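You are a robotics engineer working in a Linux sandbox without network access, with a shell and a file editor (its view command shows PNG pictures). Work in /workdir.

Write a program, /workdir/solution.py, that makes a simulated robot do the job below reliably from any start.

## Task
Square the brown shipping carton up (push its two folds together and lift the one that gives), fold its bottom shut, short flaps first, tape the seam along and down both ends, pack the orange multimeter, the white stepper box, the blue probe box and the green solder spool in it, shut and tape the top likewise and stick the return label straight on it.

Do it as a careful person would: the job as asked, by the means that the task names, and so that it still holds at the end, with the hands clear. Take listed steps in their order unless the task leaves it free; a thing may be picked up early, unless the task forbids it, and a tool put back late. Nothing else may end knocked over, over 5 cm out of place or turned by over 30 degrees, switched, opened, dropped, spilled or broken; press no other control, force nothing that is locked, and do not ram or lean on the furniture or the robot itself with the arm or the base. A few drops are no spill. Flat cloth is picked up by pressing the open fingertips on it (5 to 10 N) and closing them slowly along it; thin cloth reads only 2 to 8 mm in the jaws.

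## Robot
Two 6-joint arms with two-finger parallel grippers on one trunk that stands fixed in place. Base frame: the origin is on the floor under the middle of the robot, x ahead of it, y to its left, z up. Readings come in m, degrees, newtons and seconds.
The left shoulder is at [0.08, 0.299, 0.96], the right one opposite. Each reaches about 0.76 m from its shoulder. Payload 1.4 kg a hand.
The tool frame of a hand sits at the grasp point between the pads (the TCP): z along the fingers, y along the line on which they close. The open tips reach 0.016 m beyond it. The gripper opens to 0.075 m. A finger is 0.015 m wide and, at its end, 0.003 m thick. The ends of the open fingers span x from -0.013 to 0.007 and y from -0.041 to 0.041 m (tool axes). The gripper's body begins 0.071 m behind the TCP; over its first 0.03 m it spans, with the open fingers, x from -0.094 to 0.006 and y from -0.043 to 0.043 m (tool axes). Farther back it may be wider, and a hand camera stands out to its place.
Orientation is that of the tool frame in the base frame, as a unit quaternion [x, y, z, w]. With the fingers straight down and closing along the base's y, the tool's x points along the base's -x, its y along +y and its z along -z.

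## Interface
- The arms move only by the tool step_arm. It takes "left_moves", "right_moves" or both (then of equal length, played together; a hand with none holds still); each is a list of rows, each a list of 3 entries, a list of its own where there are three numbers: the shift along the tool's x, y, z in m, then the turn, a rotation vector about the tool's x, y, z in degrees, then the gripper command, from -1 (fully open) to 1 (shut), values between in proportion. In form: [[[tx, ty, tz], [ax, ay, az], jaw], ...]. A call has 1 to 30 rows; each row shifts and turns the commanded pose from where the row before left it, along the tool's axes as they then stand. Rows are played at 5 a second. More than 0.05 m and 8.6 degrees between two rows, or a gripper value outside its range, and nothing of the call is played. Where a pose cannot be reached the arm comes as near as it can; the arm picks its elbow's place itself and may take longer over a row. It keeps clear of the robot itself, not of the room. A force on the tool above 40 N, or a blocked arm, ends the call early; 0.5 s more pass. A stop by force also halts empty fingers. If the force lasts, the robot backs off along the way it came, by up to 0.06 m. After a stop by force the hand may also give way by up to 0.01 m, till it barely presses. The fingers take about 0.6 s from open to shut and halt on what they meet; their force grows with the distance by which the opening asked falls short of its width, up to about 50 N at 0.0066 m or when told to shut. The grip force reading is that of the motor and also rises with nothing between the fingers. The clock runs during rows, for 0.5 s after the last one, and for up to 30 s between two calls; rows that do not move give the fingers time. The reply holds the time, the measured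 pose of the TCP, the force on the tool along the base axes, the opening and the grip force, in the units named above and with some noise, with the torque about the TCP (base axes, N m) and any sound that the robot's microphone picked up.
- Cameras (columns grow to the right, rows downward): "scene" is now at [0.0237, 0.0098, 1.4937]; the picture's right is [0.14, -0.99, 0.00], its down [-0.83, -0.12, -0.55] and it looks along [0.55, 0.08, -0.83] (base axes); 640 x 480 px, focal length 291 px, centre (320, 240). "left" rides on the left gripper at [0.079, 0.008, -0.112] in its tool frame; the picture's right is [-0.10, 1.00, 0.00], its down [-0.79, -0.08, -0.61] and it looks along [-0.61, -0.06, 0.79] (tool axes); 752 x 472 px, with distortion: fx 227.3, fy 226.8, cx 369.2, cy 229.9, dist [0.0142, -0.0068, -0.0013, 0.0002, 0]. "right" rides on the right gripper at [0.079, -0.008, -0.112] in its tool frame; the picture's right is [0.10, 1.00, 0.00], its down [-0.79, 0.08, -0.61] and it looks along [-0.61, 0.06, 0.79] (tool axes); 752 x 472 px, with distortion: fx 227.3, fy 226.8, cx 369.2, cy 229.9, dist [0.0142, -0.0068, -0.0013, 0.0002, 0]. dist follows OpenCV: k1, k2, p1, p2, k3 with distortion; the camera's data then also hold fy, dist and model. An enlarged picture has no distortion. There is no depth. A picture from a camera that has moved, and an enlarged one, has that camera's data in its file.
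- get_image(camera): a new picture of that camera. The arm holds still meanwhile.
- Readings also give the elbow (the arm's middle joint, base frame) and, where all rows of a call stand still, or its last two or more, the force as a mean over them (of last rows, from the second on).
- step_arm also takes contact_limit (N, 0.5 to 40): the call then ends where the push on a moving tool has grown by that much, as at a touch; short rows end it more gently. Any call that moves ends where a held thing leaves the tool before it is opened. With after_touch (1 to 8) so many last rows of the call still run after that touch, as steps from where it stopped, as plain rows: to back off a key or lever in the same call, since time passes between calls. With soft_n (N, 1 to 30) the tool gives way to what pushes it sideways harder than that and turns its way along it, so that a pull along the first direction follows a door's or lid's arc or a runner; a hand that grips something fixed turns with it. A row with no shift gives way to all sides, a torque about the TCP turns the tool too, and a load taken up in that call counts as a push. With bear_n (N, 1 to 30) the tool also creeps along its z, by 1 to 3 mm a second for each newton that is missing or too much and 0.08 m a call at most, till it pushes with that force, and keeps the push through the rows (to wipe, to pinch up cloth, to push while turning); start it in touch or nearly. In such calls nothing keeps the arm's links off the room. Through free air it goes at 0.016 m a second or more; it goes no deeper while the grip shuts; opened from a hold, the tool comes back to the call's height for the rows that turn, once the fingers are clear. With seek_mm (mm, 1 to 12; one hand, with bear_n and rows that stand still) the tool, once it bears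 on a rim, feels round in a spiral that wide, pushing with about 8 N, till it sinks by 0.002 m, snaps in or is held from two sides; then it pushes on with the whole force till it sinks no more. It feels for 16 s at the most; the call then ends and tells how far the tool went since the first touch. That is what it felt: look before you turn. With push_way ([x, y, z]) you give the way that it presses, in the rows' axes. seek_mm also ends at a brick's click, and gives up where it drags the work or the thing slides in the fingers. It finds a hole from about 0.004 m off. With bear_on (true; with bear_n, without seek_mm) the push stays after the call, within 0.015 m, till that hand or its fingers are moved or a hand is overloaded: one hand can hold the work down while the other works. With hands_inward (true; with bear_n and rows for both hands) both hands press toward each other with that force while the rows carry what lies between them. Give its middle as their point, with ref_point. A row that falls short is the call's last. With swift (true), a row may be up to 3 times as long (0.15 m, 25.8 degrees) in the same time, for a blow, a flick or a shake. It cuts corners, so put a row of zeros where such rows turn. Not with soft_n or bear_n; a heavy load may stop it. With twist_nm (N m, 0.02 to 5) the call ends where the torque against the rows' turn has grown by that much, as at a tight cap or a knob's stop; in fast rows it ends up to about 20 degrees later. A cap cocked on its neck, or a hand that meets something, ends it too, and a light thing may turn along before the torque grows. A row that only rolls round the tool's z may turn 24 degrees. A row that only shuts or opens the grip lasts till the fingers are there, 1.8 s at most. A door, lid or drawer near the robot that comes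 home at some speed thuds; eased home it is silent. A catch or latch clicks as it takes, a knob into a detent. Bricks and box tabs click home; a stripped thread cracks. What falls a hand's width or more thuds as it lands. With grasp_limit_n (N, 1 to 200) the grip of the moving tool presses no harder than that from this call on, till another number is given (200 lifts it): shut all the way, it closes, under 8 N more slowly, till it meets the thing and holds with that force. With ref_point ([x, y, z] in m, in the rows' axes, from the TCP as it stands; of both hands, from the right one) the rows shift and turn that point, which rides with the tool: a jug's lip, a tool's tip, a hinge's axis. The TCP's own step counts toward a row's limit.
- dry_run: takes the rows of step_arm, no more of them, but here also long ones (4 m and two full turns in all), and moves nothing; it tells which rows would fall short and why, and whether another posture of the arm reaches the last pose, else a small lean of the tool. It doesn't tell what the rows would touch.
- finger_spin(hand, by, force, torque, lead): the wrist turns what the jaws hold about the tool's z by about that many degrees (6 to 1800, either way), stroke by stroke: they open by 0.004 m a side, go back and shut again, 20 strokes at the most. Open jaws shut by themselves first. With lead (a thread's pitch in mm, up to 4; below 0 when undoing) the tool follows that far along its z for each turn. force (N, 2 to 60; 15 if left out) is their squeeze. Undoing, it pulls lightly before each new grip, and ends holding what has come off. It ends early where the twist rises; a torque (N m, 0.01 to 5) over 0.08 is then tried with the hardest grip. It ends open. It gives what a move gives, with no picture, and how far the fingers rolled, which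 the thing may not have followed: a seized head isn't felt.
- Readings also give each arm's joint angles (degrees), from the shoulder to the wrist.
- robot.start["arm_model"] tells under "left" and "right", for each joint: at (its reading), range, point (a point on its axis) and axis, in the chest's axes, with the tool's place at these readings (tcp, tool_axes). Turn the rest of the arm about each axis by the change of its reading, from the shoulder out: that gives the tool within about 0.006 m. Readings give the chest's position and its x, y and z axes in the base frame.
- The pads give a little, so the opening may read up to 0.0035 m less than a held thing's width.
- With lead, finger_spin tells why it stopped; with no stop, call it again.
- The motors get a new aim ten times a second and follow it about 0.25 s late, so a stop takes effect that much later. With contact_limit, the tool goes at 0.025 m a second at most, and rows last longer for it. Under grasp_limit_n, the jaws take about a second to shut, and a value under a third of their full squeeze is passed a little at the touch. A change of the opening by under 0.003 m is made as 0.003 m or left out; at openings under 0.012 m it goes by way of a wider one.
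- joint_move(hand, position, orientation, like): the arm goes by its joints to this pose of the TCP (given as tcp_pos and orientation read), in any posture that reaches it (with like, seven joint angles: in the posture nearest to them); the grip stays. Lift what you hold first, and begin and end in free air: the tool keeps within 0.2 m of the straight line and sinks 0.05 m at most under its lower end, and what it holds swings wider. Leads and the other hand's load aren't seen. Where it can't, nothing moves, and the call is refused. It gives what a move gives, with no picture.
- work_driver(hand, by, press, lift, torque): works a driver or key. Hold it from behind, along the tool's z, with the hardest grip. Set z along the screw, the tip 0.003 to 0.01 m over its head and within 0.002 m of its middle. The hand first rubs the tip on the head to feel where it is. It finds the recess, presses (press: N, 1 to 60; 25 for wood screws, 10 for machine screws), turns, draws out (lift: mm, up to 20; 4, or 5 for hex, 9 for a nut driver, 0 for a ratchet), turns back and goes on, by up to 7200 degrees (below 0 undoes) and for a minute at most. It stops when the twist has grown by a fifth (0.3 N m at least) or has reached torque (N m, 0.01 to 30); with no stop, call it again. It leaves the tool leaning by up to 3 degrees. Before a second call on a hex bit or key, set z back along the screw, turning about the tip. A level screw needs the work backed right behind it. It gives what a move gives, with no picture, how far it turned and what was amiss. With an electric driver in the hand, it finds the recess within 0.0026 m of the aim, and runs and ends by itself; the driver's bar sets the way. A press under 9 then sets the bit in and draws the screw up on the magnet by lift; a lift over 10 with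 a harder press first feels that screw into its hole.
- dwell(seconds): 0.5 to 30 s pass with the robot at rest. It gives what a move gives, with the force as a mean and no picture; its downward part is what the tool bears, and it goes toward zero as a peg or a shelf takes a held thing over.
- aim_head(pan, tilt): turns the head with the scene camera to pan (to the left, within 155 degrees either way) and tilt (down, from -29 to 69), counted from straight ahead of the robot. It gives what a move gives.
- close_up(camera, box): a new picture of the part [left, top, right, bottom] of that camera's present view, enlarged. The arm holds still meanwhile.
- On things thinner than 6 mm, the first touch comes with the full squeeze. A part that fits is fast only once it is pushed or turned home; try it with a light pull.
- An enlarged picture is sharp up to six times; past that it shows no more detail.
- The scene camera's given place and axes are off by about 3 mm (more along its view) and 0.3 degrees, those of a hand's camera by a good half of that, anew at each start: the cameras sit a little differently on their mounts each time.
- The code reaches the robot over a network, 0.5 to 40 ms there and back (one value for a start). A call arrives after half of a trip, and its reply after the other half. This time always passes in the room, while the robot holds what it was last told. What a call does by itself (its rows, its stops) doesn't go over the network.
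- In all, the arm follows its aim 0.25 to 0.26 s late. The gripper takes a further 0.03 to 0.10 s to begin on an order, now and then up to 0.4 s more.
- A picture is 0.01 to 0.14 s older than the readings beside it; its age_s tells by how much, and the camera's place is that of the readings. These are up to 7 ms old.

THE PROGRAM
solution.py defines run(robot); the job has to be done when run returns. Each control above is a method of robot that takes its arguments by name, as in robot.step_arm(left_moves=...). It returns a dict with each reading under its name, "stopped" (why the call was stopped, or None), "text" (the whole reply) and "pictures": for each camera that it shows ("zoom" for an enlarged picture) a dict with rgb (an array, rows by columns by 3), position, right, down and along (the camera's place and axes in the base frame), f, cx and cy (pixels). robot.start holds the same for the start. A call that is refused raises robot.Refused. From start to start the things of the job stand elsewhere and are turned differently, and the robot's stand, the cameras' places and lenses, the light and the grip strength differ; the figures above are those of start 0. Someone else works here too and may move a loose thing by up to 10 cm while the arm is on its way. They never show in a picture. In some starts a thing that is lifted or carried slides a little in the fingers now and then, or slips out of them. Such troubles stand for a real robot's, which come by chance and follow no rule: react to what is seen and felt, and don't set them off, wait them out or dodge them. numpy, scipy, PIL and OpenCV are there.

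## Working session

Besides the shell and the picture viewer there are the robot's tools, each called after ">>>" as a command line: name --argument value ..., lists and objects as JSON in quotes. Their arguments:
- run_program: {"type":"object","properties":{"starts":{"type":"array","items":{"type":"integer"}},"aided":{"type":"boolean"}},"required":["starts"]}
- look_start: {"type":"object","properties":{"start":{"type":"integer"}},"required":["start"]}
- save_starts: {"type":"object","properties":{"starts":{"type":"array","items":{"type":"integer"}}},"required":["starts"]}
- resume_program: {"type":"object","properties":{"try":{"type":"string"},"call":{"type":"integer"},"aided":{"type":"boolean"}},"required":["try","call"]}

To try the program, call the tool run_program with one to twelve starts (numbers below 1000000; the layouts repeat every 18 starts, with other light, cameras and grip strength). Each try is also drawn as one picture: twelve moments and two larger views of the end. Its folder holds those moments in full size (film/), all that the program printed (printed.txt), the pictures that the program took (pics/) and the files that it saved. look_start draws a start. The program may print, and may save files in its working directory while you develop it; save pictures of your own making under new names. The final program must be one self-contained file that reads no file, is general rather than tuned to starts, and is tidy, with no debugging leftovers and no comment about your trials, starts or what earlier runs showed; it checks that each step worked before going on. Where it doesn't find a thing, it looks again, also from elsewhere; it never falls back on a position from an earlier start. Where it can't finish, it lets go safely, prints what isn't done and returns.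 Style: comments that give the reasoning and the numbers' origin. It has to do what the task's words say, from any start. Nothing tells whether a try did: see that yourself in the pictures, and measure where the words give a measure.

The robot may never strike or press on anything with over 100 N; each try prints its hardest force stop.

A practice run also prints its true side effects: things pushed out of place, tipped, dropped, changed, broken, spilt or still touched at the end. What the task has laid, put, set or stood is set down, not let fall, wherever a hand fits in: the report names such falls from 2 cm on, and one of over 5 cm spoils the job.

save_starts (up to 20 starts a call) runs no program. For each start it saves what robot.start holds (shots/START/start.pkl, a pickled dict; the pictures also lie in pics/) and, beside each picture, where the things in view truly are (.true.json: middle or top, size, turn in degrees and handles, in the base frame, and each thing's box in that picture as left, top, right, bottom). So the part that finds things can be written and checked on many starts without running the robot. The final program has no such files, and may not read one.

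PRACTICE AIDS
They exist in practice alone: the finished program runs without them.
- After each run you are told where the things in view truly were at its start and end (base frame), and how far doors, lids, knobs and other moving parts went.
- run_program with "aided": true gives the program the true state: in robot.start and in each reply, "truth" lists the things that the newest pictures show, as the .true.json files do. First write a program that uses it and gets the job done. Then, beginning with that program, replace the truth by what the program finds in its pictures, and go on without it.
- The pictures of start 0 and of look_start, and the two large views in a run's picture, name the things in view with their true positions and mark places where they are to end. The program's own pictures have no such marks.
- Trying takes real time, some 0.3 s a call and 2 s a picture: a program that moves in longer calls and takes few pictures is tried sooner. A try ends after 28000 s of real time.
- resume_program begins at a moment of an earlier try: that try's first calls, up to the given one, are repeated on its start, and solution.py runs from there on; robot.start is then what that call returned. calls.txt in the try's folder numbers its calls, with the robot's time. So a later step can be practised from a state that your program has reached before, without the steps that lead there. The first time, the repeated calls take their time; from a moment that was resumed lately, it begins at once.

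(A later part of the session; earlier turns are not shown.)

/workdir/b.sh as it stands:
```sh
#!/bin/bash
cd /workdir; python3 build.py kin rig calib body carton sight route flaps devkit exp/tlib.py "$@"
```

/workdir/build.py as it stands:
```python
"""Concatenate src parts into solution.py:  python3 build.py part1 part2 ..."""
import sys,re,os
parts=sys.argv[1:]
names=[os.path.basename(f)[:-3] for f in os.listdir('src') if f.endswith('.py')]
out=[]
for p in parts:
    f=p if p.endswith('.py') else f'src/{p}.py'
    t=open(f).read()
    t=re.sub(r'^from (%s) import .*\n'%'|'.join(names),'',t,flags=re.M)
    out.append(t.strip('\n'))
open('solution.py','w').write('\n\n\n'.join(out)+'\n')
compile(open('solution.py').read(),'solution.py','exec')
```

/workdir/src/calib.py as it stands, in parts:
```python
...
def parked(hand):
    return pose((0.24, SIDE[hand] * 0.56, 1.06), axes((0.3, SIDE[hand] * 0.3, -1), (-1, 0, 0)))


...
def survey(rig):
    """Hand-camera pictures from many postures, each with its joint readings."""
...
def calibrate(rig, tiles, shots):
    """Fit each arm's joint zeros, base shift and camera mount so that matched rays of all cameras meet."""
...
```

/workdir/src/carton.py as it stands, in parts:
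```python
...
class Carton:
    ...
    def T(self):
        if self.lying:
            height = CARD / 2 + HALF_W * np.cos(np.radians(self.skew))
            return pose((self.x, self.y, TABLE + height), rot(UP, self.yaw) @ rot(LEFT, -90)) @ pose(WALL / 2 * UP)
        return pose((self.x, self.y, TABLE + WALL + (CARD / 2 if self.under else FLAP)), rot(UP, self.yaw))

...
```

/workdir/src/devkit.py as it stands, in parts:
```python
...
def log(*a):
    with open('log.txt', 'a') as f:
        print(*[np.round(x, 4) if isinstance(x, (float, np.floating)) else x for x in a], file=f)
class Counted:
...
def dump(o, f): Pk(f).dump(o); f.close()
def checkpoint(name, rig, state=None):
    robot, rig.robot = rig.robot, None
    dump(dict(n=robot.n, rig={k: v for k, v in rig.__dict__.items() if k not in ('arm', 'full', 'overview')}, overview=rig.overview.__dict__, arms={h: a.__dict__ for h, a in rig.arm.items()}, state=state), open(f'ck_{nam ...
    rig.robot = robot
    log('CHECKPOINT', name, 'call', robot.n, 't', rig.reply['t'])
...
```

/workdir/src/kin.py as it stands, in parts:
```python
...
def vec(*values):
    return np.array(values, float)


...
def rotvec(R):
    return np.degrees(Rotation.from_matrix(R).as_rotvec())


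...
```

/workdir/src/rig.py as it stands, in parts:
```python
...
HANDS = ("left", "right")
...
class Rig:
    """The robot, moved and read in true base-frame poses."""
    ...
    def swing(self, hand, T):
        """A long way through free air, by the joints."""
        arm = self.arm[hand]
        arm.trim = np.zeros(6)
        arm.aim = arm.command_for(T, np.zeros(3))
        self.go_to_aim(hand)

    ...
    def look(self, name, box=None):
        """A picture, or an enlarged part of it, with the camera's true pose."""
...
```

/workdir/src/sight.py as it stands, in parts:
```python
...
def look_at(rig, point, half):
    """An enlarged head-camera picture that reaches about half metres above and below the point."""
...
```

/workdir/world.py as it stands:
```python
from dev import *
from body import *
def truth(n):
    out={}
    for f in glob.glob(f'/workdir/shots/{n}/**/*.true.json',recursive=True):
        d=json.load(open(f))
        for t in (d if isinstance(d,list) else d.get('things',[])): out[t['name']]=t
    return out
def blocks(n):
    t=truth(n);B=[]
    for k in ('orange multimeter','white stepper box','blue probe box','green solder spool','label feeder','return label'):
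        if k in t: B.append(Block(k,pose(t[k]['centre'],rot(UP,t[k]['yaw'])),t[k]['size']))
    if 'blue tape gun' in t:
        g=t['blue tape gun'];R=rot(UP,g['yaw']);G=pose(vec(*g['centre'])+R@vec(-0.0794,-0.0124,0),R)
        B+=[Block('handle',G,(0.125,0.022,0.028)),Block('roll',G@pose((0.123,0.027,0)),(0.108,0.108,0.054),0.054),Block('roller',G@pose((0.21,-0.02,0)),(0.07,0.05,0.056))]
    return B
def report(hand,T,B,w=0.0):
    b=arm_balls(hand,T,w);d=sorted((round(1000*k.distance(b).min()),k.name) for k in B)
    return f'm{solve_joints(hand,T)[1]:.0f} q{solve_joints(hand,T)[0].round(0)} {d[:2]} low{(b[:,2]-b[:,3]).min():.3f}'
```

View /workdir/pics/m.png

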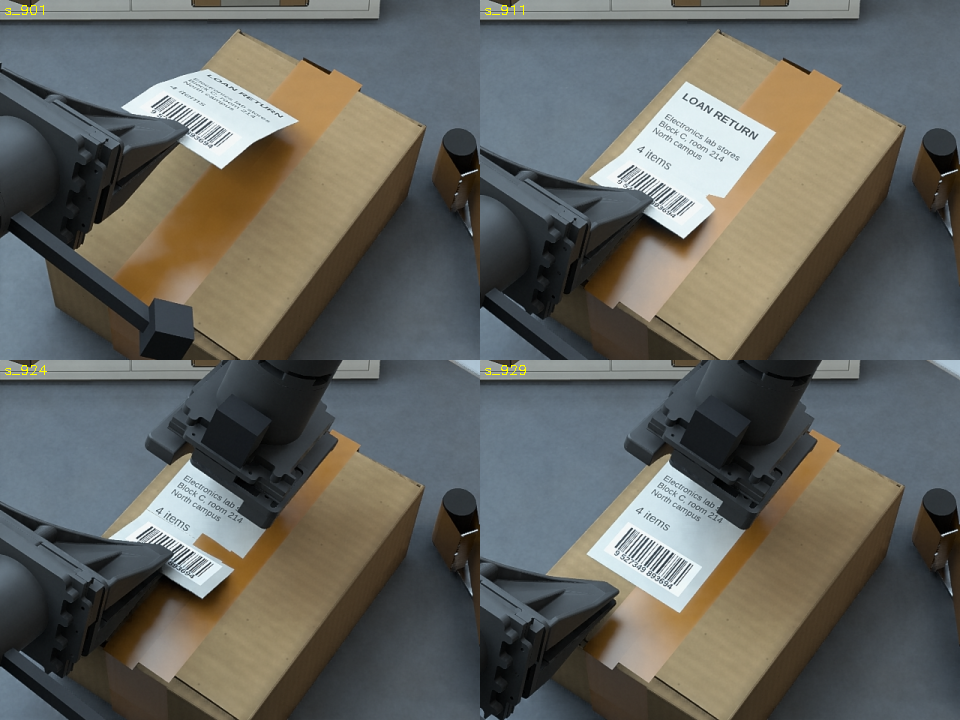

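```bash
cd /workdir; cat src/calib.py exp/e4.py exp/sqlib.py exp/e13.py
```

```text
from rig import *


def parked(hand):
    return pose((0.24, SIDE[hand] * 0.56, 1.06), axes((0.3, SIDE[hand] * 0.3, -1), (-1, 0, 0)))


# Left-hand poses (mirrored for the right) for the self-calibration: place of the TCP, point it aims at, roll.
# They spread each joint over the range that the job uses, and stay over 0.15 m above the table.
SURVEY = [((0.36, 0.38, 0.98), (0.55, 0.15, 0.74), -30), ((0.42, 0.28, 0.91), (0.48, 0.20, 0.74), 20),
          ((0.46, 0.22, 0.93), (0.50, -0.15, 0.80), -70), ((0.30, 0.22, 0.92), (0.62, 0.10, 0.76), 0),
          ((0.44, 0.08, 0.90), (0.48, 0.05, 0.74), -15), ((0.36, 0.05, 1.03), (0.60, 0.15, 0.76), 60),
          ((0.36, -0.06, 0.93), (0.52, -0.12, 0.74), 10), ((0.45, 0.0, 0.98), (0.62, -0.20, 0.80), -60),
          ((0.28, 0.12, 0.92), (0.48, 0.0, 0.74), 85), ((0.44, 0.16, 1.04), (0.72, 0.05, 0.88), 15)]
# The gripper's own outline in its camera's picture.
OWN_GRIPPER = np.array([[150, 472], [160, 290], [275, 170], [335, 170], [335, 300], [405, 300], [405, 170], [465, 170], [585, 290], [595, 472]])


def features(cam, on_hand):
    grey = cv2.cvtColor(cam.rgb, cv2.COLOR_RGB2GRAY)
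    mask = np.ones(grey.shape, np.uint8)
    if on_hand:
        cv2.fillPoly(mask, [OWN_GRIPPER], 0)
    else:
        grey = cv2.GaussianBlur(grey, (0, 0), 0.8)
    keys, descriptors = cv2.SIFT_create(1500, 3, 0.015, 10, 1.6, True).detectAndCompute(grey, mask)
    if len(keys) < 20:
        return None
    return cam.own_rays([k.pt for k in keys]), np.sqrt(descriptors / descriptors.sum(1, keepdims=True))


def match_features(found, first_hand):
    """Pairs of rays (picture, picture, ray, ray) that show the same point."""
    pairs = []
    for j in range(first_hand, len(found)):
        for i in range(j):
            if found[i] is None or found[j] is None:
                continue
            (rays_i, looks_i), (rays_j, looks_j) = found[i], found[j]
            distance = 2 - 2 * looks_i @ looks_j.T
            two = np.partition(distance, 1, axis=1)
            clear = np.flatnonzero(two[:, 0] < 0.6 * two[:, 1])
            if len(clear) < 12:
                continue
            a, b = rays_i[clear], rays_j[distance[clear].argmin(1)]
            good = cv2.findEssentialMat(a[:, :2] / a[:, 2:], b[:, :2] / b[:, 2:], np.eye(3), cv2.RANSAC, 0.999, 0.004)[1]
            if good is not None and good.sum() >= 12:
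                good = good[:, 0] > 0
                pairs.append((np.full(good.sum(), i), np.full(good.sum(), j), a[good], b[good]))
    if not pairs:
        raise Failed("the cameras show too little to calibrate the arms")
    return [np.concatenate(column) for column in zip(*pairs)]


def survey(rig):
    """Hand-camera pictures from many postures, each with its joint readings."""
    shots = []
    for hand in HANDS:
        mirror = vec(1, SIDE[hand], 1)
        for place, target, roll in SURVEY:
            place, target = mirror * place, mirror * target
            rig.swing(hand, pose(place, axes(target - place, (-1, 0, -1)) @ rot(UP, roll * SIDE[hand])))
            rig.reply = rig.robot.dwell(seconds=0.5)
            cam = Camera(rig.robot.get_image(camera=hand)["pictures"][hand])
            q = (rig.joints(hand) + solve_joints(hand, rig.read(hand))[0]) / 2
            shots.append(dict(hand=hand, cam=cam, q=q, heading=np.tanh(2 * rig.lag(hand) / DEAD_BAND), seat=inv(rig.read(hand)) @ cam.T))
        rig.swing(hand, parked(hand))
    return shots


def calibrate(rig, tiles, shots):
    """Fit each arm's joint zeros, base shift and camera mount so that matched rays of all cameras meet."""
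    i, j, a, b = match_features([features(c, False) for c in tiles] + [features(s["cam"], True) for s in shots], len(tiles))
    # Spread of each unknown: the wrist joints err by degrees, the mounts as the robot's description says.
    one_arm = [1, 1, 1, 3, 3, 3] + [0.015] * 3 + [0.0017] * 3 + [0.18] * 3
    spread = np.array(one_arm * 2 + [0.003] * 3 + [0.3] * 3)
    head_poses = [c.T for c in tiles]

    def cameras(x):
        x = x * spread
        for k, hand in enumerate(HANDS):
            arm, own = rig.arm[hand], x[15 * k:15 * k + 15]
            arm.zero, arm.base, arm.mount = own[:6], own[6:9], small_pose(own[9:])
        rig.head_mount = small_pose(x[30:])
        return np.array([T @ rig.head_mount for T in head_poses]
                        + [rig.arm[s["hand"]].true_pose(s["q"], s["heading"]) @ s["seat"] @ rig.arm[s["hand"]].mount for s in shots])

    def misses(x):
        T = cameras(x)
        ray_a, ray_b = np.einsum("nij,nj->ni", T[i, :3, :3], a), np.einsum("nij,nj->ni", T[j, :3, :3], b)
        between = T[j, :3, 3] - T[i, :3, 3]
        plane_a, plane_b = np.cross(between, ray_a), np.cross(between, ray_b)
        return 227 * (plane_a * ray_b).sum(1) / np.sqrt((plane_a ** 2).sum(1) + (plane_b ** 2).sum(1))

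    x = np.zeros(len(spread))
    for reach in (20, 8, 3, 1.5, 1, 0.7, 0.7):
        miss = misses(x)
        slope = np.array([(misses(x + 1e-3 * e) - miss) / 1e-3 for e in np.eye(len(x))]).T
        step = np.zeros(len(x))
        for _ in range(5):
            weight = 1 / (1 + ((miss + slope @ step) / reach) ** 2)
            step = -np.linalg.solve((slope.T * weight) @ slope + np.eye(len(x)), slope.T @ (weight * miss) + x)
        x += step
    error = np.median(np.abs(misses(x)))
    for cam, T in zip(tiles + [s["cam"] for s in shots], cameras(x)):
        cam.T = T
    for hand in HANDS:
        rig.arm[hand].goal = rig.at(hand)
    return error, len(i)
def run(robot):
    g=Rig(Counted(robot))
    for h in HANDS: g.swing(h,parked(h))
    g.reply=g.robot.aim_head(pan=0,tilt=52)
    g.full=g.look('scene')
    tiles=[]
    for p in ((0.62,0.36,0.78),(0.62,0.05,0.8),(0.62,-0.3,0.78)):
        u,v=g.full.project(p);w=0.42*g.full.K[0,0]
        tiles.append(g.look('scene',(u-w,v-w*.75,u+w,v+w*.75)))
    shots=survey(g)
    t=time.time()
    log(calibrate(g,tiles,shots),time.time()-t)
    g.full.T=g.full.T@g.head_mount
    for h in HANDS: log(h,g.arm[h].zero,g.arm[h].base,g.arm[h].mount[:3,3],rotvec(g.arm[h].mount[:3,:3]))
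    log(g.head_mount[:3,3],rotvec(g.head_mount[:3,:3]))
    pickle.dump(dict(tiles=[(c.rgb,c.K,c.T) for c in tiles],shots=[dict(s,cam=(s['cam'].rgb,s['cam'].K,s['cam'].T)) for s in shots]),open('survey.pkl','wb'))
    full=g.full; g.full=None
    checkpoint('cal',g,dict(full=(full.K,full.T)))
    rng=np.random.default_rng(0)
    D=axes((0.2,0,-1),(-1,0,0))
    g.swing('right',pose((0.35,-0.2,0.9),D))
    for i in range(8):
        T=pose(vec(0.4,-0.1,0.88)+rng.uniform(-0.07,0.07,3),D@Rotation.from_rotvec(rng.uniform(-.2,.2,3)).as_matrix())
        g.move({'right':T});show(g,'move',['right'])
        for k in range(2): g.settle('right',tries=1);show(g,'   settle',['right'])
    # touch the table
    for x,y in ((0.33,-0.12),(0.62,-0.14)):
        g.move({'right':[pose((0.33,-0.12,0.85),D),pose((x,y,0.85),D if x<0.5 else axes((0.6,0,-1),(-1,0,0)))]},{'right':SHUT})
        R=g.goal('right')[:3,:3]
        g.move({'right':pose((x,y,0.765),R)});g.settle('right')
        for z in (0.76,0.756,0.752,0.748,0.744,0.74):
            g.move({'right':[pose((x,y,z),R)]*3});show(g,f'z {z} tip {apply(g.at("right"),(0,0,0.016))[2]:.4f}',['right'])
        g.move({'right':pose((x,y,0.85),R)})
DOWN=axes((0,0,-1),(-1,0,0))
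def finger(p,lean,tilt,own=(0,0,0.016),yaw=0):
    R=rot(UP,yaw)@rot((1,0,0),lean)@rot((0,1,0),-tilt)@DOWN
    return pose(np.asarray(p)-R@np.asarray(own),R)
def run(robot):
    g,st=restore(robot,'008_start0','cal')
    Cc=vec(0.47,0.0,0.80);Z=vec(0,0,0)
    wr=0.013;x=0.482
    ol=(0.005,-0.003,0.016);orr=(0.005,wr/2+0.003,0.016)
    L=lambda y,z,ll=30: finger((x,y,z+0.003),-ll,30,ol)
    R=lambda y,z: finger((x,y,z),30,30,orr)
    g.arm['right'].push_at=vec(*orr)
    g.swing('left',L(0.25,0.85));g.swing('right',R(-0.145,0.85))
    yl,yr,zr=0.234,-0.1335,0.738+0.0095
    g.reach({'left':L(yl+0.012,0.755),'right':R(yr-0.01,zr+0.02)},{'left':SHUT,'right':jaw_for(wr)})
    g.reach({'left':L(yl+0.008,0.742),'right':R(yr-0.008,zr+0.004)})
    g.move({'left':[L(yl+0.008,0.738)]*3,'right':[R(yr-0.008,zr)]*3},push={'left':vec(0,0,-2),'right':vec(0,0,-2)})
    g.move({'left':L(yl,0.738),'right':R(yr,zr)},speed=0.003,push={'left':vec(0,-3,-2),'right':vec(0,3,-2)})
    for F,z in ((8,0),(8,0.012),(12,0.012),(15,0.012),(17,0.012)):
        ok=g.move({'left':[L(yl,0.738)]*4,'right':[R(yr,zr+z)]*4},push={'left':vec(0,-F,-6),'right':vec(0,F,0 if z else -2)})
        if F<15: continue
        g.look('scene')
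        if g.robot.truth['brown shipping carton left wall']['now']>5: break
    angles(g)
    yl=apply(g.at('left'),ol)[1]-0.001;B=yl-0.2085
    log('yl',yl,apply(g.at('right'),orr))
    def stage(a,F,B,Lp=None,r=0.15,down=0,ld=-6):
        s,c=np.sin(np.radians(a)),np.cos(np.radians(a))
        p={'right':[R(B-r*c,0.7415+r*s)]*2}
        if Lp is not None: p['left']=[Lp]*2
        d=unit((0,0.22+0.15*c,-0.15*s))
        g.move(p,push={'left':vec(0,-F*d[1]*0.7,ld),'right':F*d-down*UP},speed=0.008)
        g.look('scene');T=g.robot.truth;C=T['brown shipping carton']
        log(a,g.robot.n,'l',apply(g.at('left'),ol),'r',apply(g.at('right'),orr),T.get('brown shipping carton left wall',{}).get('now'),C['centre'],C['yaw'],C['tilt'])
    for a,F in ((12,16),(20,13),(30,9),(45,7),(60,5),(75,4),(90,4)): stage(a,F,B,L(yl,0.738))
    snap(g,'1',Cc,130)
    checkpoint('sq90',g,st)
    stage(90,3,B,L(yl+0.003,0.738),ld=0);stage(90,3,B,L(yl+0.002,0.75),ld=0)
    stage(90,3,B-0.11,L(yl-0.11,0.75),ld=0);snap(g,'2',Cc,130);B-=0.11
    stage(92,2,B,down=5)
    g.move({'left':[L(yl-0.09,0.77),L(0.22,0.87,30)]},push={'left':Z});g.look('scene');angles(g)
    for a in (105,120,135,145): stage(a,2,B,down=4)
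    snap(g,'4',Cc,130)
    for a in (130,115,100,85,70): stage(a,0,B)
    snap(g,'5',Cc,130)
    g.robot.dwell(seconds=20);g.look('scene');angles(g)
    checkpoint('sq',g,st)
```

```bash
cd /workdir; cat exp/tn.py exp/e37_ok.py exp/e38.py; cat exp/pk.py exp/e39.py; grep -l "'up'" exp/*.py
```

```text
Z=vec(0,0,0)
def middle(box): return box.T@pose(-WALL/2*UP)
def tumbled(x,y,yaw,pitch,depth,lift=0.0):
    a=np.radians(pitch)
    return pose((x,y,TABLE+depth*abs(np.cos(a))+(HALF_W+CARD/2)*abs(np.sin(a))+lift),rot(UP,yaw)@rot(LEFT,pitch))
def lay_down(g,box,to,F=8):
    def own(h,out):
        s=SIDE[h];lean,tx,edge={'left':(58,-70,-0.007),'right':(22,-80,0.004)}[h]
        return leaning(np.eye(4),vec(0,s*(HALF_L+CARD/2+out),-0.01),s*lean,tx,0,vec(edge,0,0.016))
    both=lambda C,out:{h:C@own(h,out) for h in HANDS}
    sq=lambda C,F:{h:-SIDE[h]*F*C[:3,1] for h in HANDS}
    C0=middle(box)
    for h in HANDS:
        g.arm[h].push_at=TIP;g.swing(h,shifted(C0@own(h,0.025),0.08*UP))
    g.move(both(C0,0.025),{h:jaw_for(0.04) for h in HANDS});g.reach(both(C0,0.012))
    g.move(both(C0,0),speed=0.004);g.move({h:[T]*4 for h,T in both(C0,0).items()},push=sq(C0,F));show(g,'clasped');tlog(g)
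    path=[]
    for s in np.linspace(0,1,13):
        x,y,yaw=(1-s)*vec(box.x,box.y,box.yaw)+s*vec(to.x,to.y,to.yaw)
        depth=np.interp(s,(0,0.5,1),(WALL/2+FLAP,WALL/2+FLAP,WALL/2+FLAP))
        path.append(tumbled(x,y,yaw,90*s,depth,0.02+0.005*np.sin(np.pi*s)))
    path.append(shifted(path[-1],-0.021*UP))
    log('margin',[[round(g.arm[h].margin(C@own(h,0))) for C in path] for h in HANDS])
    for part in (path[:1],path[1:2],path[2:3],path[3:5],path[5:8],path[8:11],path[11:]):
        g.move({h:[C@own(h,0) for C in part] for h in HANDS},speed=0.005,turn=3,push={h:[sq(C,F)[h] for C in part] for h in HANDS});tlog(g);C=part[-1];log('     ',*[(h,(C[:3,:3].T@felt(g,h)).round(1),apply(inv(C)@g.at(h),TIP)) for h in HANDS]);len(part)>1 and pic(g,C0[:3,3],0.2)
    C=path[-1]
    g.move({h:[C@own(h,0)]*4 for h in HANDS},push=sq(C,0))
    g.move(both(C,0.025),speed=0.008);tlog(g,'free')
    g.move({h:shifted(T,0.12*UP) for h,T in both(C,0.04).items()})
    for h in HANDS: g.swing(h,parked(h))
    return to
def raise_up(g,box,to,e0=20):
    h='right';depth=WALL/2+(CARD/2 if box.under else FLAP)
    own=lambda e:inv(middle(box))@leaning(box.T,box.on_flap('far',0,0.048,0,-0.035),-50,e,180)
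    C0=middle(box);edge=apply(C0,(-HALF_W-CARD/2,0,-depth));axis=box.way(y=1)
    tipped=lambda a:pose(edge,rot(axis,a))@pose(-edge)@C0
    T=C0@own(e0);back=box.way(0.015,-0.02,0.05)
    g.arm[h].push_at=TIP;g.swing(h,shifted(T,back+0.06*UP));g.move({h:shifted(T,back)},{h:jaw_for(0.05)});g.reach({h:T},speed=0.015);pic(g,box,0.15,True)
    g.grip(h,jaw_for(0.02));g.move({h:[tipped(a)@own(e0-a) for a in (e0/2,e0)]},speed=0.008);tlog(g,'tipped')
    g.grip(h,SHUT);need(g.grip(h,SHUT)>0.0015,'raise pinch');tlog(g,'shut')
    p=tipped(e0)[:3,3];path=[]
    for s in np.linspace(0,1,9)[1:]:
        x,y,yaw=vec(*p[:2],box.yaw)+min(1,1.3*s)*(vec(to.x,to.y,to.yaw)-vec(*p[:2],box.yaw))
        path.append(tumbled(x,y,yaw,(e0-90)*(1-s),depth,0.025*max(np.sin(np.pi*s),0)**0.6)@own(0))
    log('margins',round(g.arm[h].margin(T)),[round(g.arm[h].margin(T)) for T in path])
    for part in (path[:3],path[3:6],path[6:]):
        g.move({h:part},speed=0.01,turn=4);show(g,'p',[h]);tlog(g)
    g.settle(h);pic(g,to,0.2)
    return to
def trial(robot):
    g,st=resume(robot,'060_start0','taped');g.robot.n=411;g.reply=robot.start
    for h in HANDS: g.restart(h)
    box=see(g,Carton(0.517,-0.031,2,-2.6,False,0,90,90,90,90))
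    beta,gam=38,15
    def own(h,out,back=0):
        s=SIDE[h];R=rot(LEFT,gam)@rot(UP,-s*beta)@axes(AHEAD,-UP)
        pad=vec(-0.0015,np.sign(R[1,1])*s*0.0375,0.016)
        return pose(vec(-HALF_W+0.03-back,s*(HALF_L+CARD/2+out),-0.005)-R@pad,R),pad
    both=lambda C,out,back=0:{h:C@own(h,out,back)[0] for h in HANDS}
    sq=lambda C,F:{h:-SIDE[h]*F*C[:3,1] for h in HANDS}
    C0=middle(box);F=8
    plan=((0,0.02),(10,0.02),(20,0.02),(30,0.02),(45,0.02),(60,0.02),(75,0.02),(90,0.015),(90,0))
    Cs=[tumbled(box.x-0.05*p/90,box.y,box.yaw,p,WALL/2+FLAP,z) for p,z in plan]
    log('margin',[[round(g.arm[h].margin(both(C,0)[h])) for C in Cs] for h in HANDS])
    for h in HANDS:
        g.arm[h].push_at=own(h,0)[1];g.swing(h,shifted(both(C0,0.04,0.02)[h],0.1*UP))
    g.move(both(C0,0.025,0.01),{h:OPEN for h in HANDS});g.reach(both(C0,0.012))
    g.move(both(C0,0),speed=0.004);g.move({h:[T]*4 for h,T in both(C0,0).items()},push=sq(C0,F));tlog(g,f'F{F}');pic(g,C0[:3,3],0.2)
    for (p,z),C in zip(plan,Cs):
        g.move({h:[T] for h,T in both(C,0).items()},speed=0.008,turn=4,push=sq(C,F));T=tbox(g)
        log(p,round(C[2,3],3),T.get('left wall',{}).get('centre'),T.get('front wall',{}).get('tilt'),g.force('left'),g.force('right'))
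        if p in (30,60): pic(g,C[:3,3],0.2)
    g.move({h:[T]*4 for h,T in both(C,0).items()},push=sq(C,0))
    g.move(both(C,0.025),speed=0.008);tlog(g,'free')
    g.move({h:shifted(T,0.12*UP) for h,T in both(C,0.04).items()})
    for h in HANDS: g.swing(h,parked(h))
    box=see(g,Carton(box.x-0.05,box.y,box.yaw,lying=True,under=90));pic(g,box);keep(g,'lying',st,box)
def raise_up(g,box,to,h='left',e0=15,lean=35):
    s=SIDE[h];depth=WALL/2+(CARD/2 if box.under else FLAP)
    own=lambda e:inv(middle(box))@leaning(box.T,box.on_flap('far',0,0.045,0,s*0.01),s*lean,e,90-90*s)
    C0=middle(box);edge=apply(C0,(-HALF_W-CARD/2,0,-depth));axis=box.way(y=1)
    tipped=lambda a:pose(edge,rot(axis,a))@pose(-edge)@C0
    T=shifted(C0@own(e0),-0.003*UP);back=box.way(0.012,s*0.02,0.05)
    g.arm[h].push_at=TIP;g.swing(h,shifted(T,back+0.06*UP));g.move({h:shifted(T,back)},{h:jaw_for(0.05)});g.reach({h:T},speed=0.015);pic(g,box,0.15,True);show(g,'in',[h]);tlog(g,'in')
    g.grip(h,SHUT);need(g.grip(h,SHUT)>0.0015,'raise pinch');tlog(g,'shut');show(g,'shut',[h])
    p=tipped(e0)[:3,3];path=[]
    for s in np.linspace(0,1,9):
        x,y,yaw=vec(*p[:2],box.yaw)+min(1,1.3*s)*(vec(to.x,to.y,to.yaw)-vec(*p[:2],box.yaw))
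        path.append(tumbled(x,y,yaw,(e0-90)*(1-s),depth,0.025*max(np.sin(np.pi*s),0)**0.6)@own(0))
    log('margins',round(g.arm[h].margin(T)),[round(g.arm[h].margin(T)) for T in path])
    for part in (path[:1],path[1:3],path[3:6],path[6:]):
        g.move({h:part},speed=0.01,turn=4);show(g,'p',[h]);tlog(g)
    g.settle(h);pic(g,to,0.2)
    return to
def trial(robot):
    g,st=resume(robot,'071_start0','lying');box=Carton(**st['box'])
    box=raise_up(g,box,Carton(0.43,-0.0,0,box.skew,False,90))
    let_go(g,'left',vec(0,0.02,0.06));g.swing('left',parked('left'))
    box=see(g,box);pic(g,box);keep(g,'upright',st,box)
    c=g.look('scene');cv2.imwrite('s_999.png',c.rgb[...,::-1])
SIZES={'multimeter':(0.056,0.11,0.031),'stepper':(0.052,0.052,0.038),'probe':(0.04,0.07,0.024),'spool':(0.052,0.052,0.028)}
FULL={'multimeter':'orange multimeter','stepper':'white stepper box','probe':'blue probe box','spool':'green solder spool'}
SPOTS={'multimeter':(0.022,0.042,10,0.008),'stepper':(-0.02,0.04,-2,0.01),'probe':(0.036,-0.062,18,0.013),'spool':(-0.018,-0.042,0,0.012)}
@dataclass
class Item:
    name:str
    x:float
    y:float
    yaw:float
    @property
    def size(self): return SIZES[self.name]
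    @property
    def T(self): return pose((self.x,self.y,TABLE),rot(UP,self.yaw))
    def blocks(self): return [Block(self.name,self.T@pose(self.size[2]/2*UP),self.size,self.size[0]/2*(self.name=='spool'))]
    def turns(self): return range(0,360,{'spool':20,'stepper':90}.get(self.name,180))
    def grasp(self,turn,lean,side=0): return leaning(self.T@pose(R=rot(UP,turn)),apply(self.T,((self.size[2]-0.014)*UP-np.cos(np.radians(turn))*LEFT*0.018*(self.name=='probe'))),lean,side)
class Fixed:
    def __init__(s,*b): s.b=list(b)
    def blocks(s): return s.b
def true_item(g,n):
    g.look('scene');t=g.robot.truth[FULL[n]];return Item(n,t['centre'][0]+0.004,t['centre'][1]+0.003,t['yaw'])
def best_grasp(g,h,item,leans,sides=(0,)):
    room=Room(g,h,min(0.075,item.size[0]+0.02),skip=(item.name,));room.blocks=[b for b in room.blocks if b.name!='table'];o=[]
    for turn,lean,side in product(item.turns(),leans,sides):
        T=item.grasp(turn,lean,side);m=min(g.arm[h].margin(T),g.arm[h].margin(shifted(T,0.05*UP)))
        if m>4: o.append((round(min(m,20)+min(1000*room.gap(T),15)-0.1*abs(lean-leans[0])-0.5*abs(side)),round(m),round(1000*room.gap(T)),turn,lean,side))
    o.sort(reverse=True);log(item.name,o[:2]);return o[0][3:] if o and o[0][2]>3 else None
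def take_item(g,h,item,how):
    T=item.grasp(*how);g.arm[h].push_at=TIP
    travel(g,h,shifted(T,0.05*UP),jaw_for(item.size[0]+0.02));g.settle(h)
    g.reach({h:T},speed=0.015);g.grip(h,SHUT);w=g.grip(h,SHUT);show(g,'grip',[h]);need(abs(w-item.size[0])<0.006,'grip')
    g.arm[h].load=item.blocks()[0].balls(T);del g.world[item.name]
    g.move({h:shifted(T,0.05*UP)},speed=0.015);show(g,'lifted',[h]);return T
def release(g,h,item):
    g.grip(h,jaw_for(item.size[0]+0.008));g.arm[h].load=np.zeros((0,4))
def into(box,item,lean):
    x,y,side,drop=SPOTS[item.name];turn=0 if y>0 else 180;k=1 if y>0 else -1
    z=0.007+item.size[2]-0.014+drop;y-=k*0.018*(item.name=='probe')
    P=lambda x,y,z,side:leaning(box.T@pose(R=rot(UP,turn)),apply(box.T,(x,y,z-WALL)),lean,-k*side)
    mid=k*min(abs(y),0.045)
    return [P(0.02,mid,0.235,32),P(0.02,mid,0.18,24),P(0.015,mid,0.135,max(side,14)),P(0.7*x,y,0.085,side+3),P(x,y,z+0.025,side),P(x,y,z,side)]
def pack(g,h,box,name):
    item=g.world[name]=true_item(g,name)
    how=best_grasp(g,h,item,(-14,-12,-17))
    if not how:
        how=best_grasp(g,h,item,(0,10,20,30),(0,-8,8));need(how,'no grasp');T=take_item(g,h,item,how)
        a=np.degrees(np.arctan2(item.y-SIDE[h]*0.3,item.x-0.06))
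        to=min((replace(item,x=0.4,y=SIDE[h]*0.36,yaw=a+k-how[0]) for k in (0,180)),key=lambda i:-g.arm[h].margin(i.grasp(*how)))
        U=to.grasp(*how);travel(g,h,shifted(U,0.05*UP));g.reach({h:shifted(U,0.002*UP)},speed=0.015);release(g,h,item);g.move({h:shifted(U,0.05*UP)})
        item=g.world[name]=true_item(g,name);how=best_grasp(g,h,item,(-14,-12,-17));need(how,'no grasp 2')
    take_item(g,h,item,how)
    path=into(box,item,how[1]);room=Room(g,h,item.size[0]+0.008);room.blocks=[b for b in room.blocks if b.name!='table']
    log('path',[(round(g.arm[h].margin(T)),round(1000*room.gap(T))) for T in path])
    travel(g,h,path[0]);need(g.reach({h:path[1]},speed=0.015),'entry');g.move({h:path[2:4]},speed=0.012,turn=4);g.reach({h:path[4:]},speed=0.01,turn=4);show(g,'in',[h])
    release(g,h,item);g.move({h:path[-2]},speed=0.012)
    if name=='multimeter':
        N=lambda x,z,s:leaning(box.T,apply(box.T,(x,0.03,z-WALL)),-12,-s)
        g.move({h:N(0.005,0.065,8)},{h:SHUT},speed=0.012);g.reach({h:[N(-0.02,0.06,0),N(-0.02,0.028,2)]},speed=0.01);show(g,'beside',[h]);g.reach({h:N(0.016,0.028,8)},speed=0.005);show(g,'nudged',[h]);g.move({h:N(0.005,0.06,8)},speed=0.012)
    g.move({h:path[-3::-1]},speed=0.015,turn=5)
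    travel(g,h,parked(h));box=g.world['carton']=see(g,box);t=g.robot.truth[FULL[name]];log('   ',name,apply(inv(box.T),vec(*t['centre'])+(0.004,0.003,0))+WALL*UP,t['yaw']-box.yaw,t['tilt'],t['n']==g.robot.n)
    return box
def slide(g,h,box,to,flap='near'):
    s=SIDE[h];T=leaning(box.T,box.on_flap(flap,0,0.048,0,0),s*20,0,90-90*s)
    g.arm[h].push_at=TIP;travel(g,h,shifted(T,0.06*UP),jaw_for(0.04));g.reach({h:T},speed=0.02);g.grip(h,SHUT);need(g.grip(h,SHUT)>0.0015,'pinch')
    own=inv(box.T)@T;path=[replace(box,x=box.x+k*(to.x-box.x),y=box.y+k*(to.y-box.y),yaw=box.yaw+k*(to.yaw-box.yaw)).T@own for k in np.linspace(0,1,7)]
    log('slide margins',[round(g.arm[h].margin(P)) for P in path])
    g.move({h:[shifted(P,0.003*UP) for P in path]+[path[-1]]},speed=0.008,turn=3);g.settle(h);let_go(g,h,0.06*UP);g.world['carton']=to;travel(g,h,parked(h))
    box=g.world['carton']=see(g,to);return box
def world0(g,box):
    G=pose((0.36,-0.38,0.771),rot(UP,62))
    g.world={'carton':box,'feeder':Fixed(Block('feeder',pose((0.615,0.363,0.777)),(0.145,0.118,0.075))),'poster':Fixed(Block('poster',pose((0.71,0.03,0.87)),(0.1,0.36,0.26))),
      'gun':Fixed(Block('handle',G,(0.125,0.022,0.028)),Block('roll',G@pose((0.123,0.027,0)),(0.108,0.108,0.054),0.054),Block('roller',G@pose((0.21,-0.02,0)),(0.07,0.05,0.056)))}
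    for a in g.arm.values(): a.load=np.zeros((0,4))
def trial(robot):
    g,st=resume(robot,'073_start0','upright');box=Carton(**st['box']);world0(g,box)
    g.world['feeder']=Fixed(Block('feeder',pose((0.627,0.363,0.777)),(0.12,0.118,0.075)),Block('label',pose((0.6,0.363,0.815)),(0.114,0.076,0.002)))
    for n in SIZES: g.world[n]=true_item(g,n)
    box=slide(g,'left',box,replace(box,x=0.44,y=-0.01,yaw=-38))
    for n in ('multimeter','stepper','probe'): box=pack(g,'left',box,n);pic(g,box,0.13)
    box=slide(g,'left',box,replace(box,x=0.44,y=-0.02,yaw=35))
    box=pack(g,'right',box,'spool');pic(g,box,0.13)
    box=slide(g,'left',box,replace(box,x=0.44,y=0.0,yaw=0));pic(g,box,0.13)
    g.world={};keep(g,'packed',st,box)
exp/e15.py
exp/e17.py
exp/e24.py
exp/e27.py
exp/e31.py
exp/tp.py
```

```bash
cd /workdir; cat exp/e15.py exp/e16.py | head -50; cat dev.py; ls runs | tr '\n' ' '; ls shots/0 shots/0/pics; python3 - <<'E'
import sys;sys.path.insert(0,'src')
from world import truth
for n in range(18):
    t=truth(n);print(n,[k for k in t if not any(w in k for w in('carton ','orange','white step','blue probe','solder spool','label'))][:30] if n<1 else '')
E
```

```text
def run(robot):
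    g,st=restore(robot,'028_start0','sq')
    g.move({'right':pose((0,-0.03,0.08))@g.goal('right')});g.swing('left',parked('left'))
    raise_up(g,frame(0.496,0.016,1),frame(0.43,0.03,0),0.122)
    g.swing('right',parked('right'))
    snap(g,'z',vec(0.45,0,0.85),130)
    checkpoint('up',g,st)
def run(robot):
    g,st=restore(robot,'028_start0','sq')
    g.move({'right':pose((0,-0.03,0.08))@g.goal('right')})
    first=True
    for p0,lean,w,F in ((60,48,0.05,6),(60,48,0.0,6),(60,48,0.05,12),(22,48,0.05,12)):
        T=tbox(g);f,b=T['front wall'],T['back wall'];c=(vec(*f['centre'])+b['centre'])/2
        C0=frame(c[0]-0.005,c[1],f['yaw']+90)@pose((0,0,0.0785))
        off=lambda C,d:{h:C@clasp(h,(0,0.01),p0,lean,d) for h in HANDS}
        if first:
            for h in HANDS: g.arm[h].push_at=TIP;g.swing(h,pose((0,0,0.12))@off(C0,0.04)[h])
        first=False
        g.move({h:pose((0,0,0.03))@T for h,T in off(C0,0.03).items()},{h:jaw_for(w) for h in HANDS})
        g.reach(off(C0,0.015))
        sq=lambda C,F:{h:-SIDE[h]*F*C[:3,1] for h in HANDS}
        g.move(off(C0,0),speed=0.004);g.move({h:[T]*4 for h,T in off(C0,0).items()},push=sq(C0,F));log((p0,lean,w,F));tlog(g)
        C=pose((0,0,0.03))@C0
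        g.move(off(C,0),speed=0.006);log('  z',g.at('left')[2,3]-off(C0,0)['left'][2,3],g.at('right')[2,3]-off(C0,0)['right'][2,3]);tlog(g,'  lifted')
        g.robot.dwell(seconds=3);tlog(g,'  3s')
        g.move(off(C0,0),speed=0.006)
        g.move({h:[T]*4 for h,T in off(C0,0).items()},push=sq(C0,0));g.move(off(C0,0.03),speed=0.008)
import sys,json,pickle,glob,os
sys.path.insert(0,'/workdir/src')
from kin import *
from rig import *
np.set_printoptions(precision=4,suppress=True,linewidth=170)
def load(f):
    f=f[:-4] if f.endswith('.png') else f
    d=json.load(open(f+'.json'));d['rgb']=cv2.imread(f+'.png')[...,::-1]
    return Camera(d)
def ortho(c,x0,x1,y0,y1,z,res):
    xs=np.arange(x1,x0,-res);ys=np.arange(y1,y0,-res)
    P=np.stack([*np.meshgrid(xs,ys,indexing='ij'),np.full((len(xs),len(ys)),z)],-1)
    uv=c.project(P).astype(np.float32)
    return cv2.remap(c.rgb,uv[...,0],uv[...,1],cv2.INTER_CUBIC)
def save(f,rgb): cv2.imwrite(f,np.ascontiguousarray(rgb[...,::-1]))
def grid(im,x1,y1,res,step=0.02):
    im=im.copy()
    for x in np.arange(np.floor(x1/step)*step,x1-im.shape[0]*res,-step):
        r=int(round((x1-x)/res));cv2.line(im,(0,r),(im.shape[1],r),(255,255,0),1);cv2.putText(im,f'{x:.2f}',(0,r-2),0,0.35,(255,255,255),1)
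    for y in np.arange(np.floor(y1/step)*step,y1-im.shape[1]*res,-step):
        r=int(round((y1-y)/res));cv2.line(im,(r,0),(r,im.shape[0]),(255,255,0),1);cv2.putText(im,f'{y:.2f}',(r+1,10),0,0.35,(255,255,255),1)
    return im
def snap(f):
    f=f[:-4] if f.endswith('.png') else f
    d=json.load(open(f+'.json'));c=Camera.__new__(Camera);c.K=np.array(d['K']);c.T=np.array(d['T']);c.rgb=np.ascontiguousarray(cv2.imread(f+'.png')[...,::-1]);return c
def up(c,s):
    c2=Camera.__new__(Camera);c2.T=c.T;c2.K=c.K.copy();c2.K[:2]*=s;c2.K[:2,2]+=(s-1)/2;c2.rgb=cv2.resize(c.rgb,None,fx=s,fy=s,interpolation=cv2.INTER_CUBIC);return c2
def poly(c,P,col=(255,0,0),closed=True):
    cv2.polylines(c.rgb,[(c.project(P)*16).astype(np.int32)],closed,col,1,cv2.LINE_AA,4)
def dot(c,P,col=(0,255,0)):
    for p in np.reshape(P,(-1,3)): cv2.circle(c.rgb,tuple((c.project(p)*16).astype(int)),32,col,-1,cv2.LINE_AA,4)
002_start0 003_start0 004_start0 005_start0 006_start0 006_start11 007_start0 007_start11 008_start0 009_start0 010_start0 011_start0 012_start0 013_start0 014_start0 015_start0 016_start0 017_start0 018_start0 019_start0 020_start0 021_start0 022_start0 023_start0 024_start0 025_start0 026_start0 027_start0 028_start0 029_start0 030_start0 031_start0 032_start0 033_start0 034_start0 035_start0 036_start0 037_start0 038_start0 039_start0 040_start0 041_start0 042_start0 043_start0 044_start0 045_start0 046_start0 047_start0 048_start0 049_start0 050_start0 051_start0 052_start0 053_start0 054_start0 055_start0 056_start0 057_start0 058_start0 059_start0 060_start0 061_start0 062_start0 063_start0 064_start0 065_start0 066_start0 067_start0 068_start0 069_start0 070_start0 071_start0 072_start0 073_start0 074_start0 075_start0 076_start0 077_start0 078_start0 079_start0 080_start0 081_start0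 082_start0 083_start0 084_start0 085_start0 086_start0 shots/0:
pics
start.pkl

shots/0/pics:
000_left.json
000_left.png
000_left.true.json
000_right.json
000_right.png
000_right.true.json
000_scene.json
000_scene.png
000_scene.true.json
0 ['brown shipping carton', 'white sleeve']
1 
2 
3 
4 
5 
6 
7 
8 
9 
10 
11 
12 
13 
14 
15 
16 
17 
```

```bash
cd /workdir; cat > exp/e47.py <<'E'
def trial(robot):
    g=Rig(Counted(robot))
    for h in HANDS: g.swing(h,parked(h))
    g.reply=g.robot.aim_head(pan=0,tilt=52)
    g.overview=g.look('scene')
    tiles=[look_at(g,vec(*p),0.29) for p in ((0.62,0.36,0.78),(0.62,0.05,0.8),(0.62,-0.3,0.78))]
    shots=survey(g)
    log(calibrate(g,tiles,shots))
    for h in HANDS: log(h,g.arm[h].zero,g.arm[h].base)
    log(g.head_mount[:3,3],rotvec(g.head_mount[:3,:3]))
    g.overview=g.look('scene');T=dict(g.robot.truth);D={'overview':g.overview.__dict__}
    for k,t in T.items():
        if k in ('orange multimeter','white stepper box','blue probe box','green solder spool','return label'): D[k]=look_at(g,vec(*t['centre']),0.1).__dict__
        if k in ('blue tape gun',): D[k]=look_at(g,vec(*t['centre']),0.18).__dict__
    c=[vec(*t['centre']) for k,t in T.items() if k.endswith(' wall') or k=='brown shipping carton']
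    D['carton']=look_at(g,np.mean(c,0),0.2).__dict__
    D['truth']=dict(g.robot.truth);D['tiles']=[c.__dict__ for c in tiles]
    pickle.dump(D,open('data.pkl','wb'))
    checkpoint('cal',g,{})
E
./b.sh exp/e47.py
```

```text
(no output)
```

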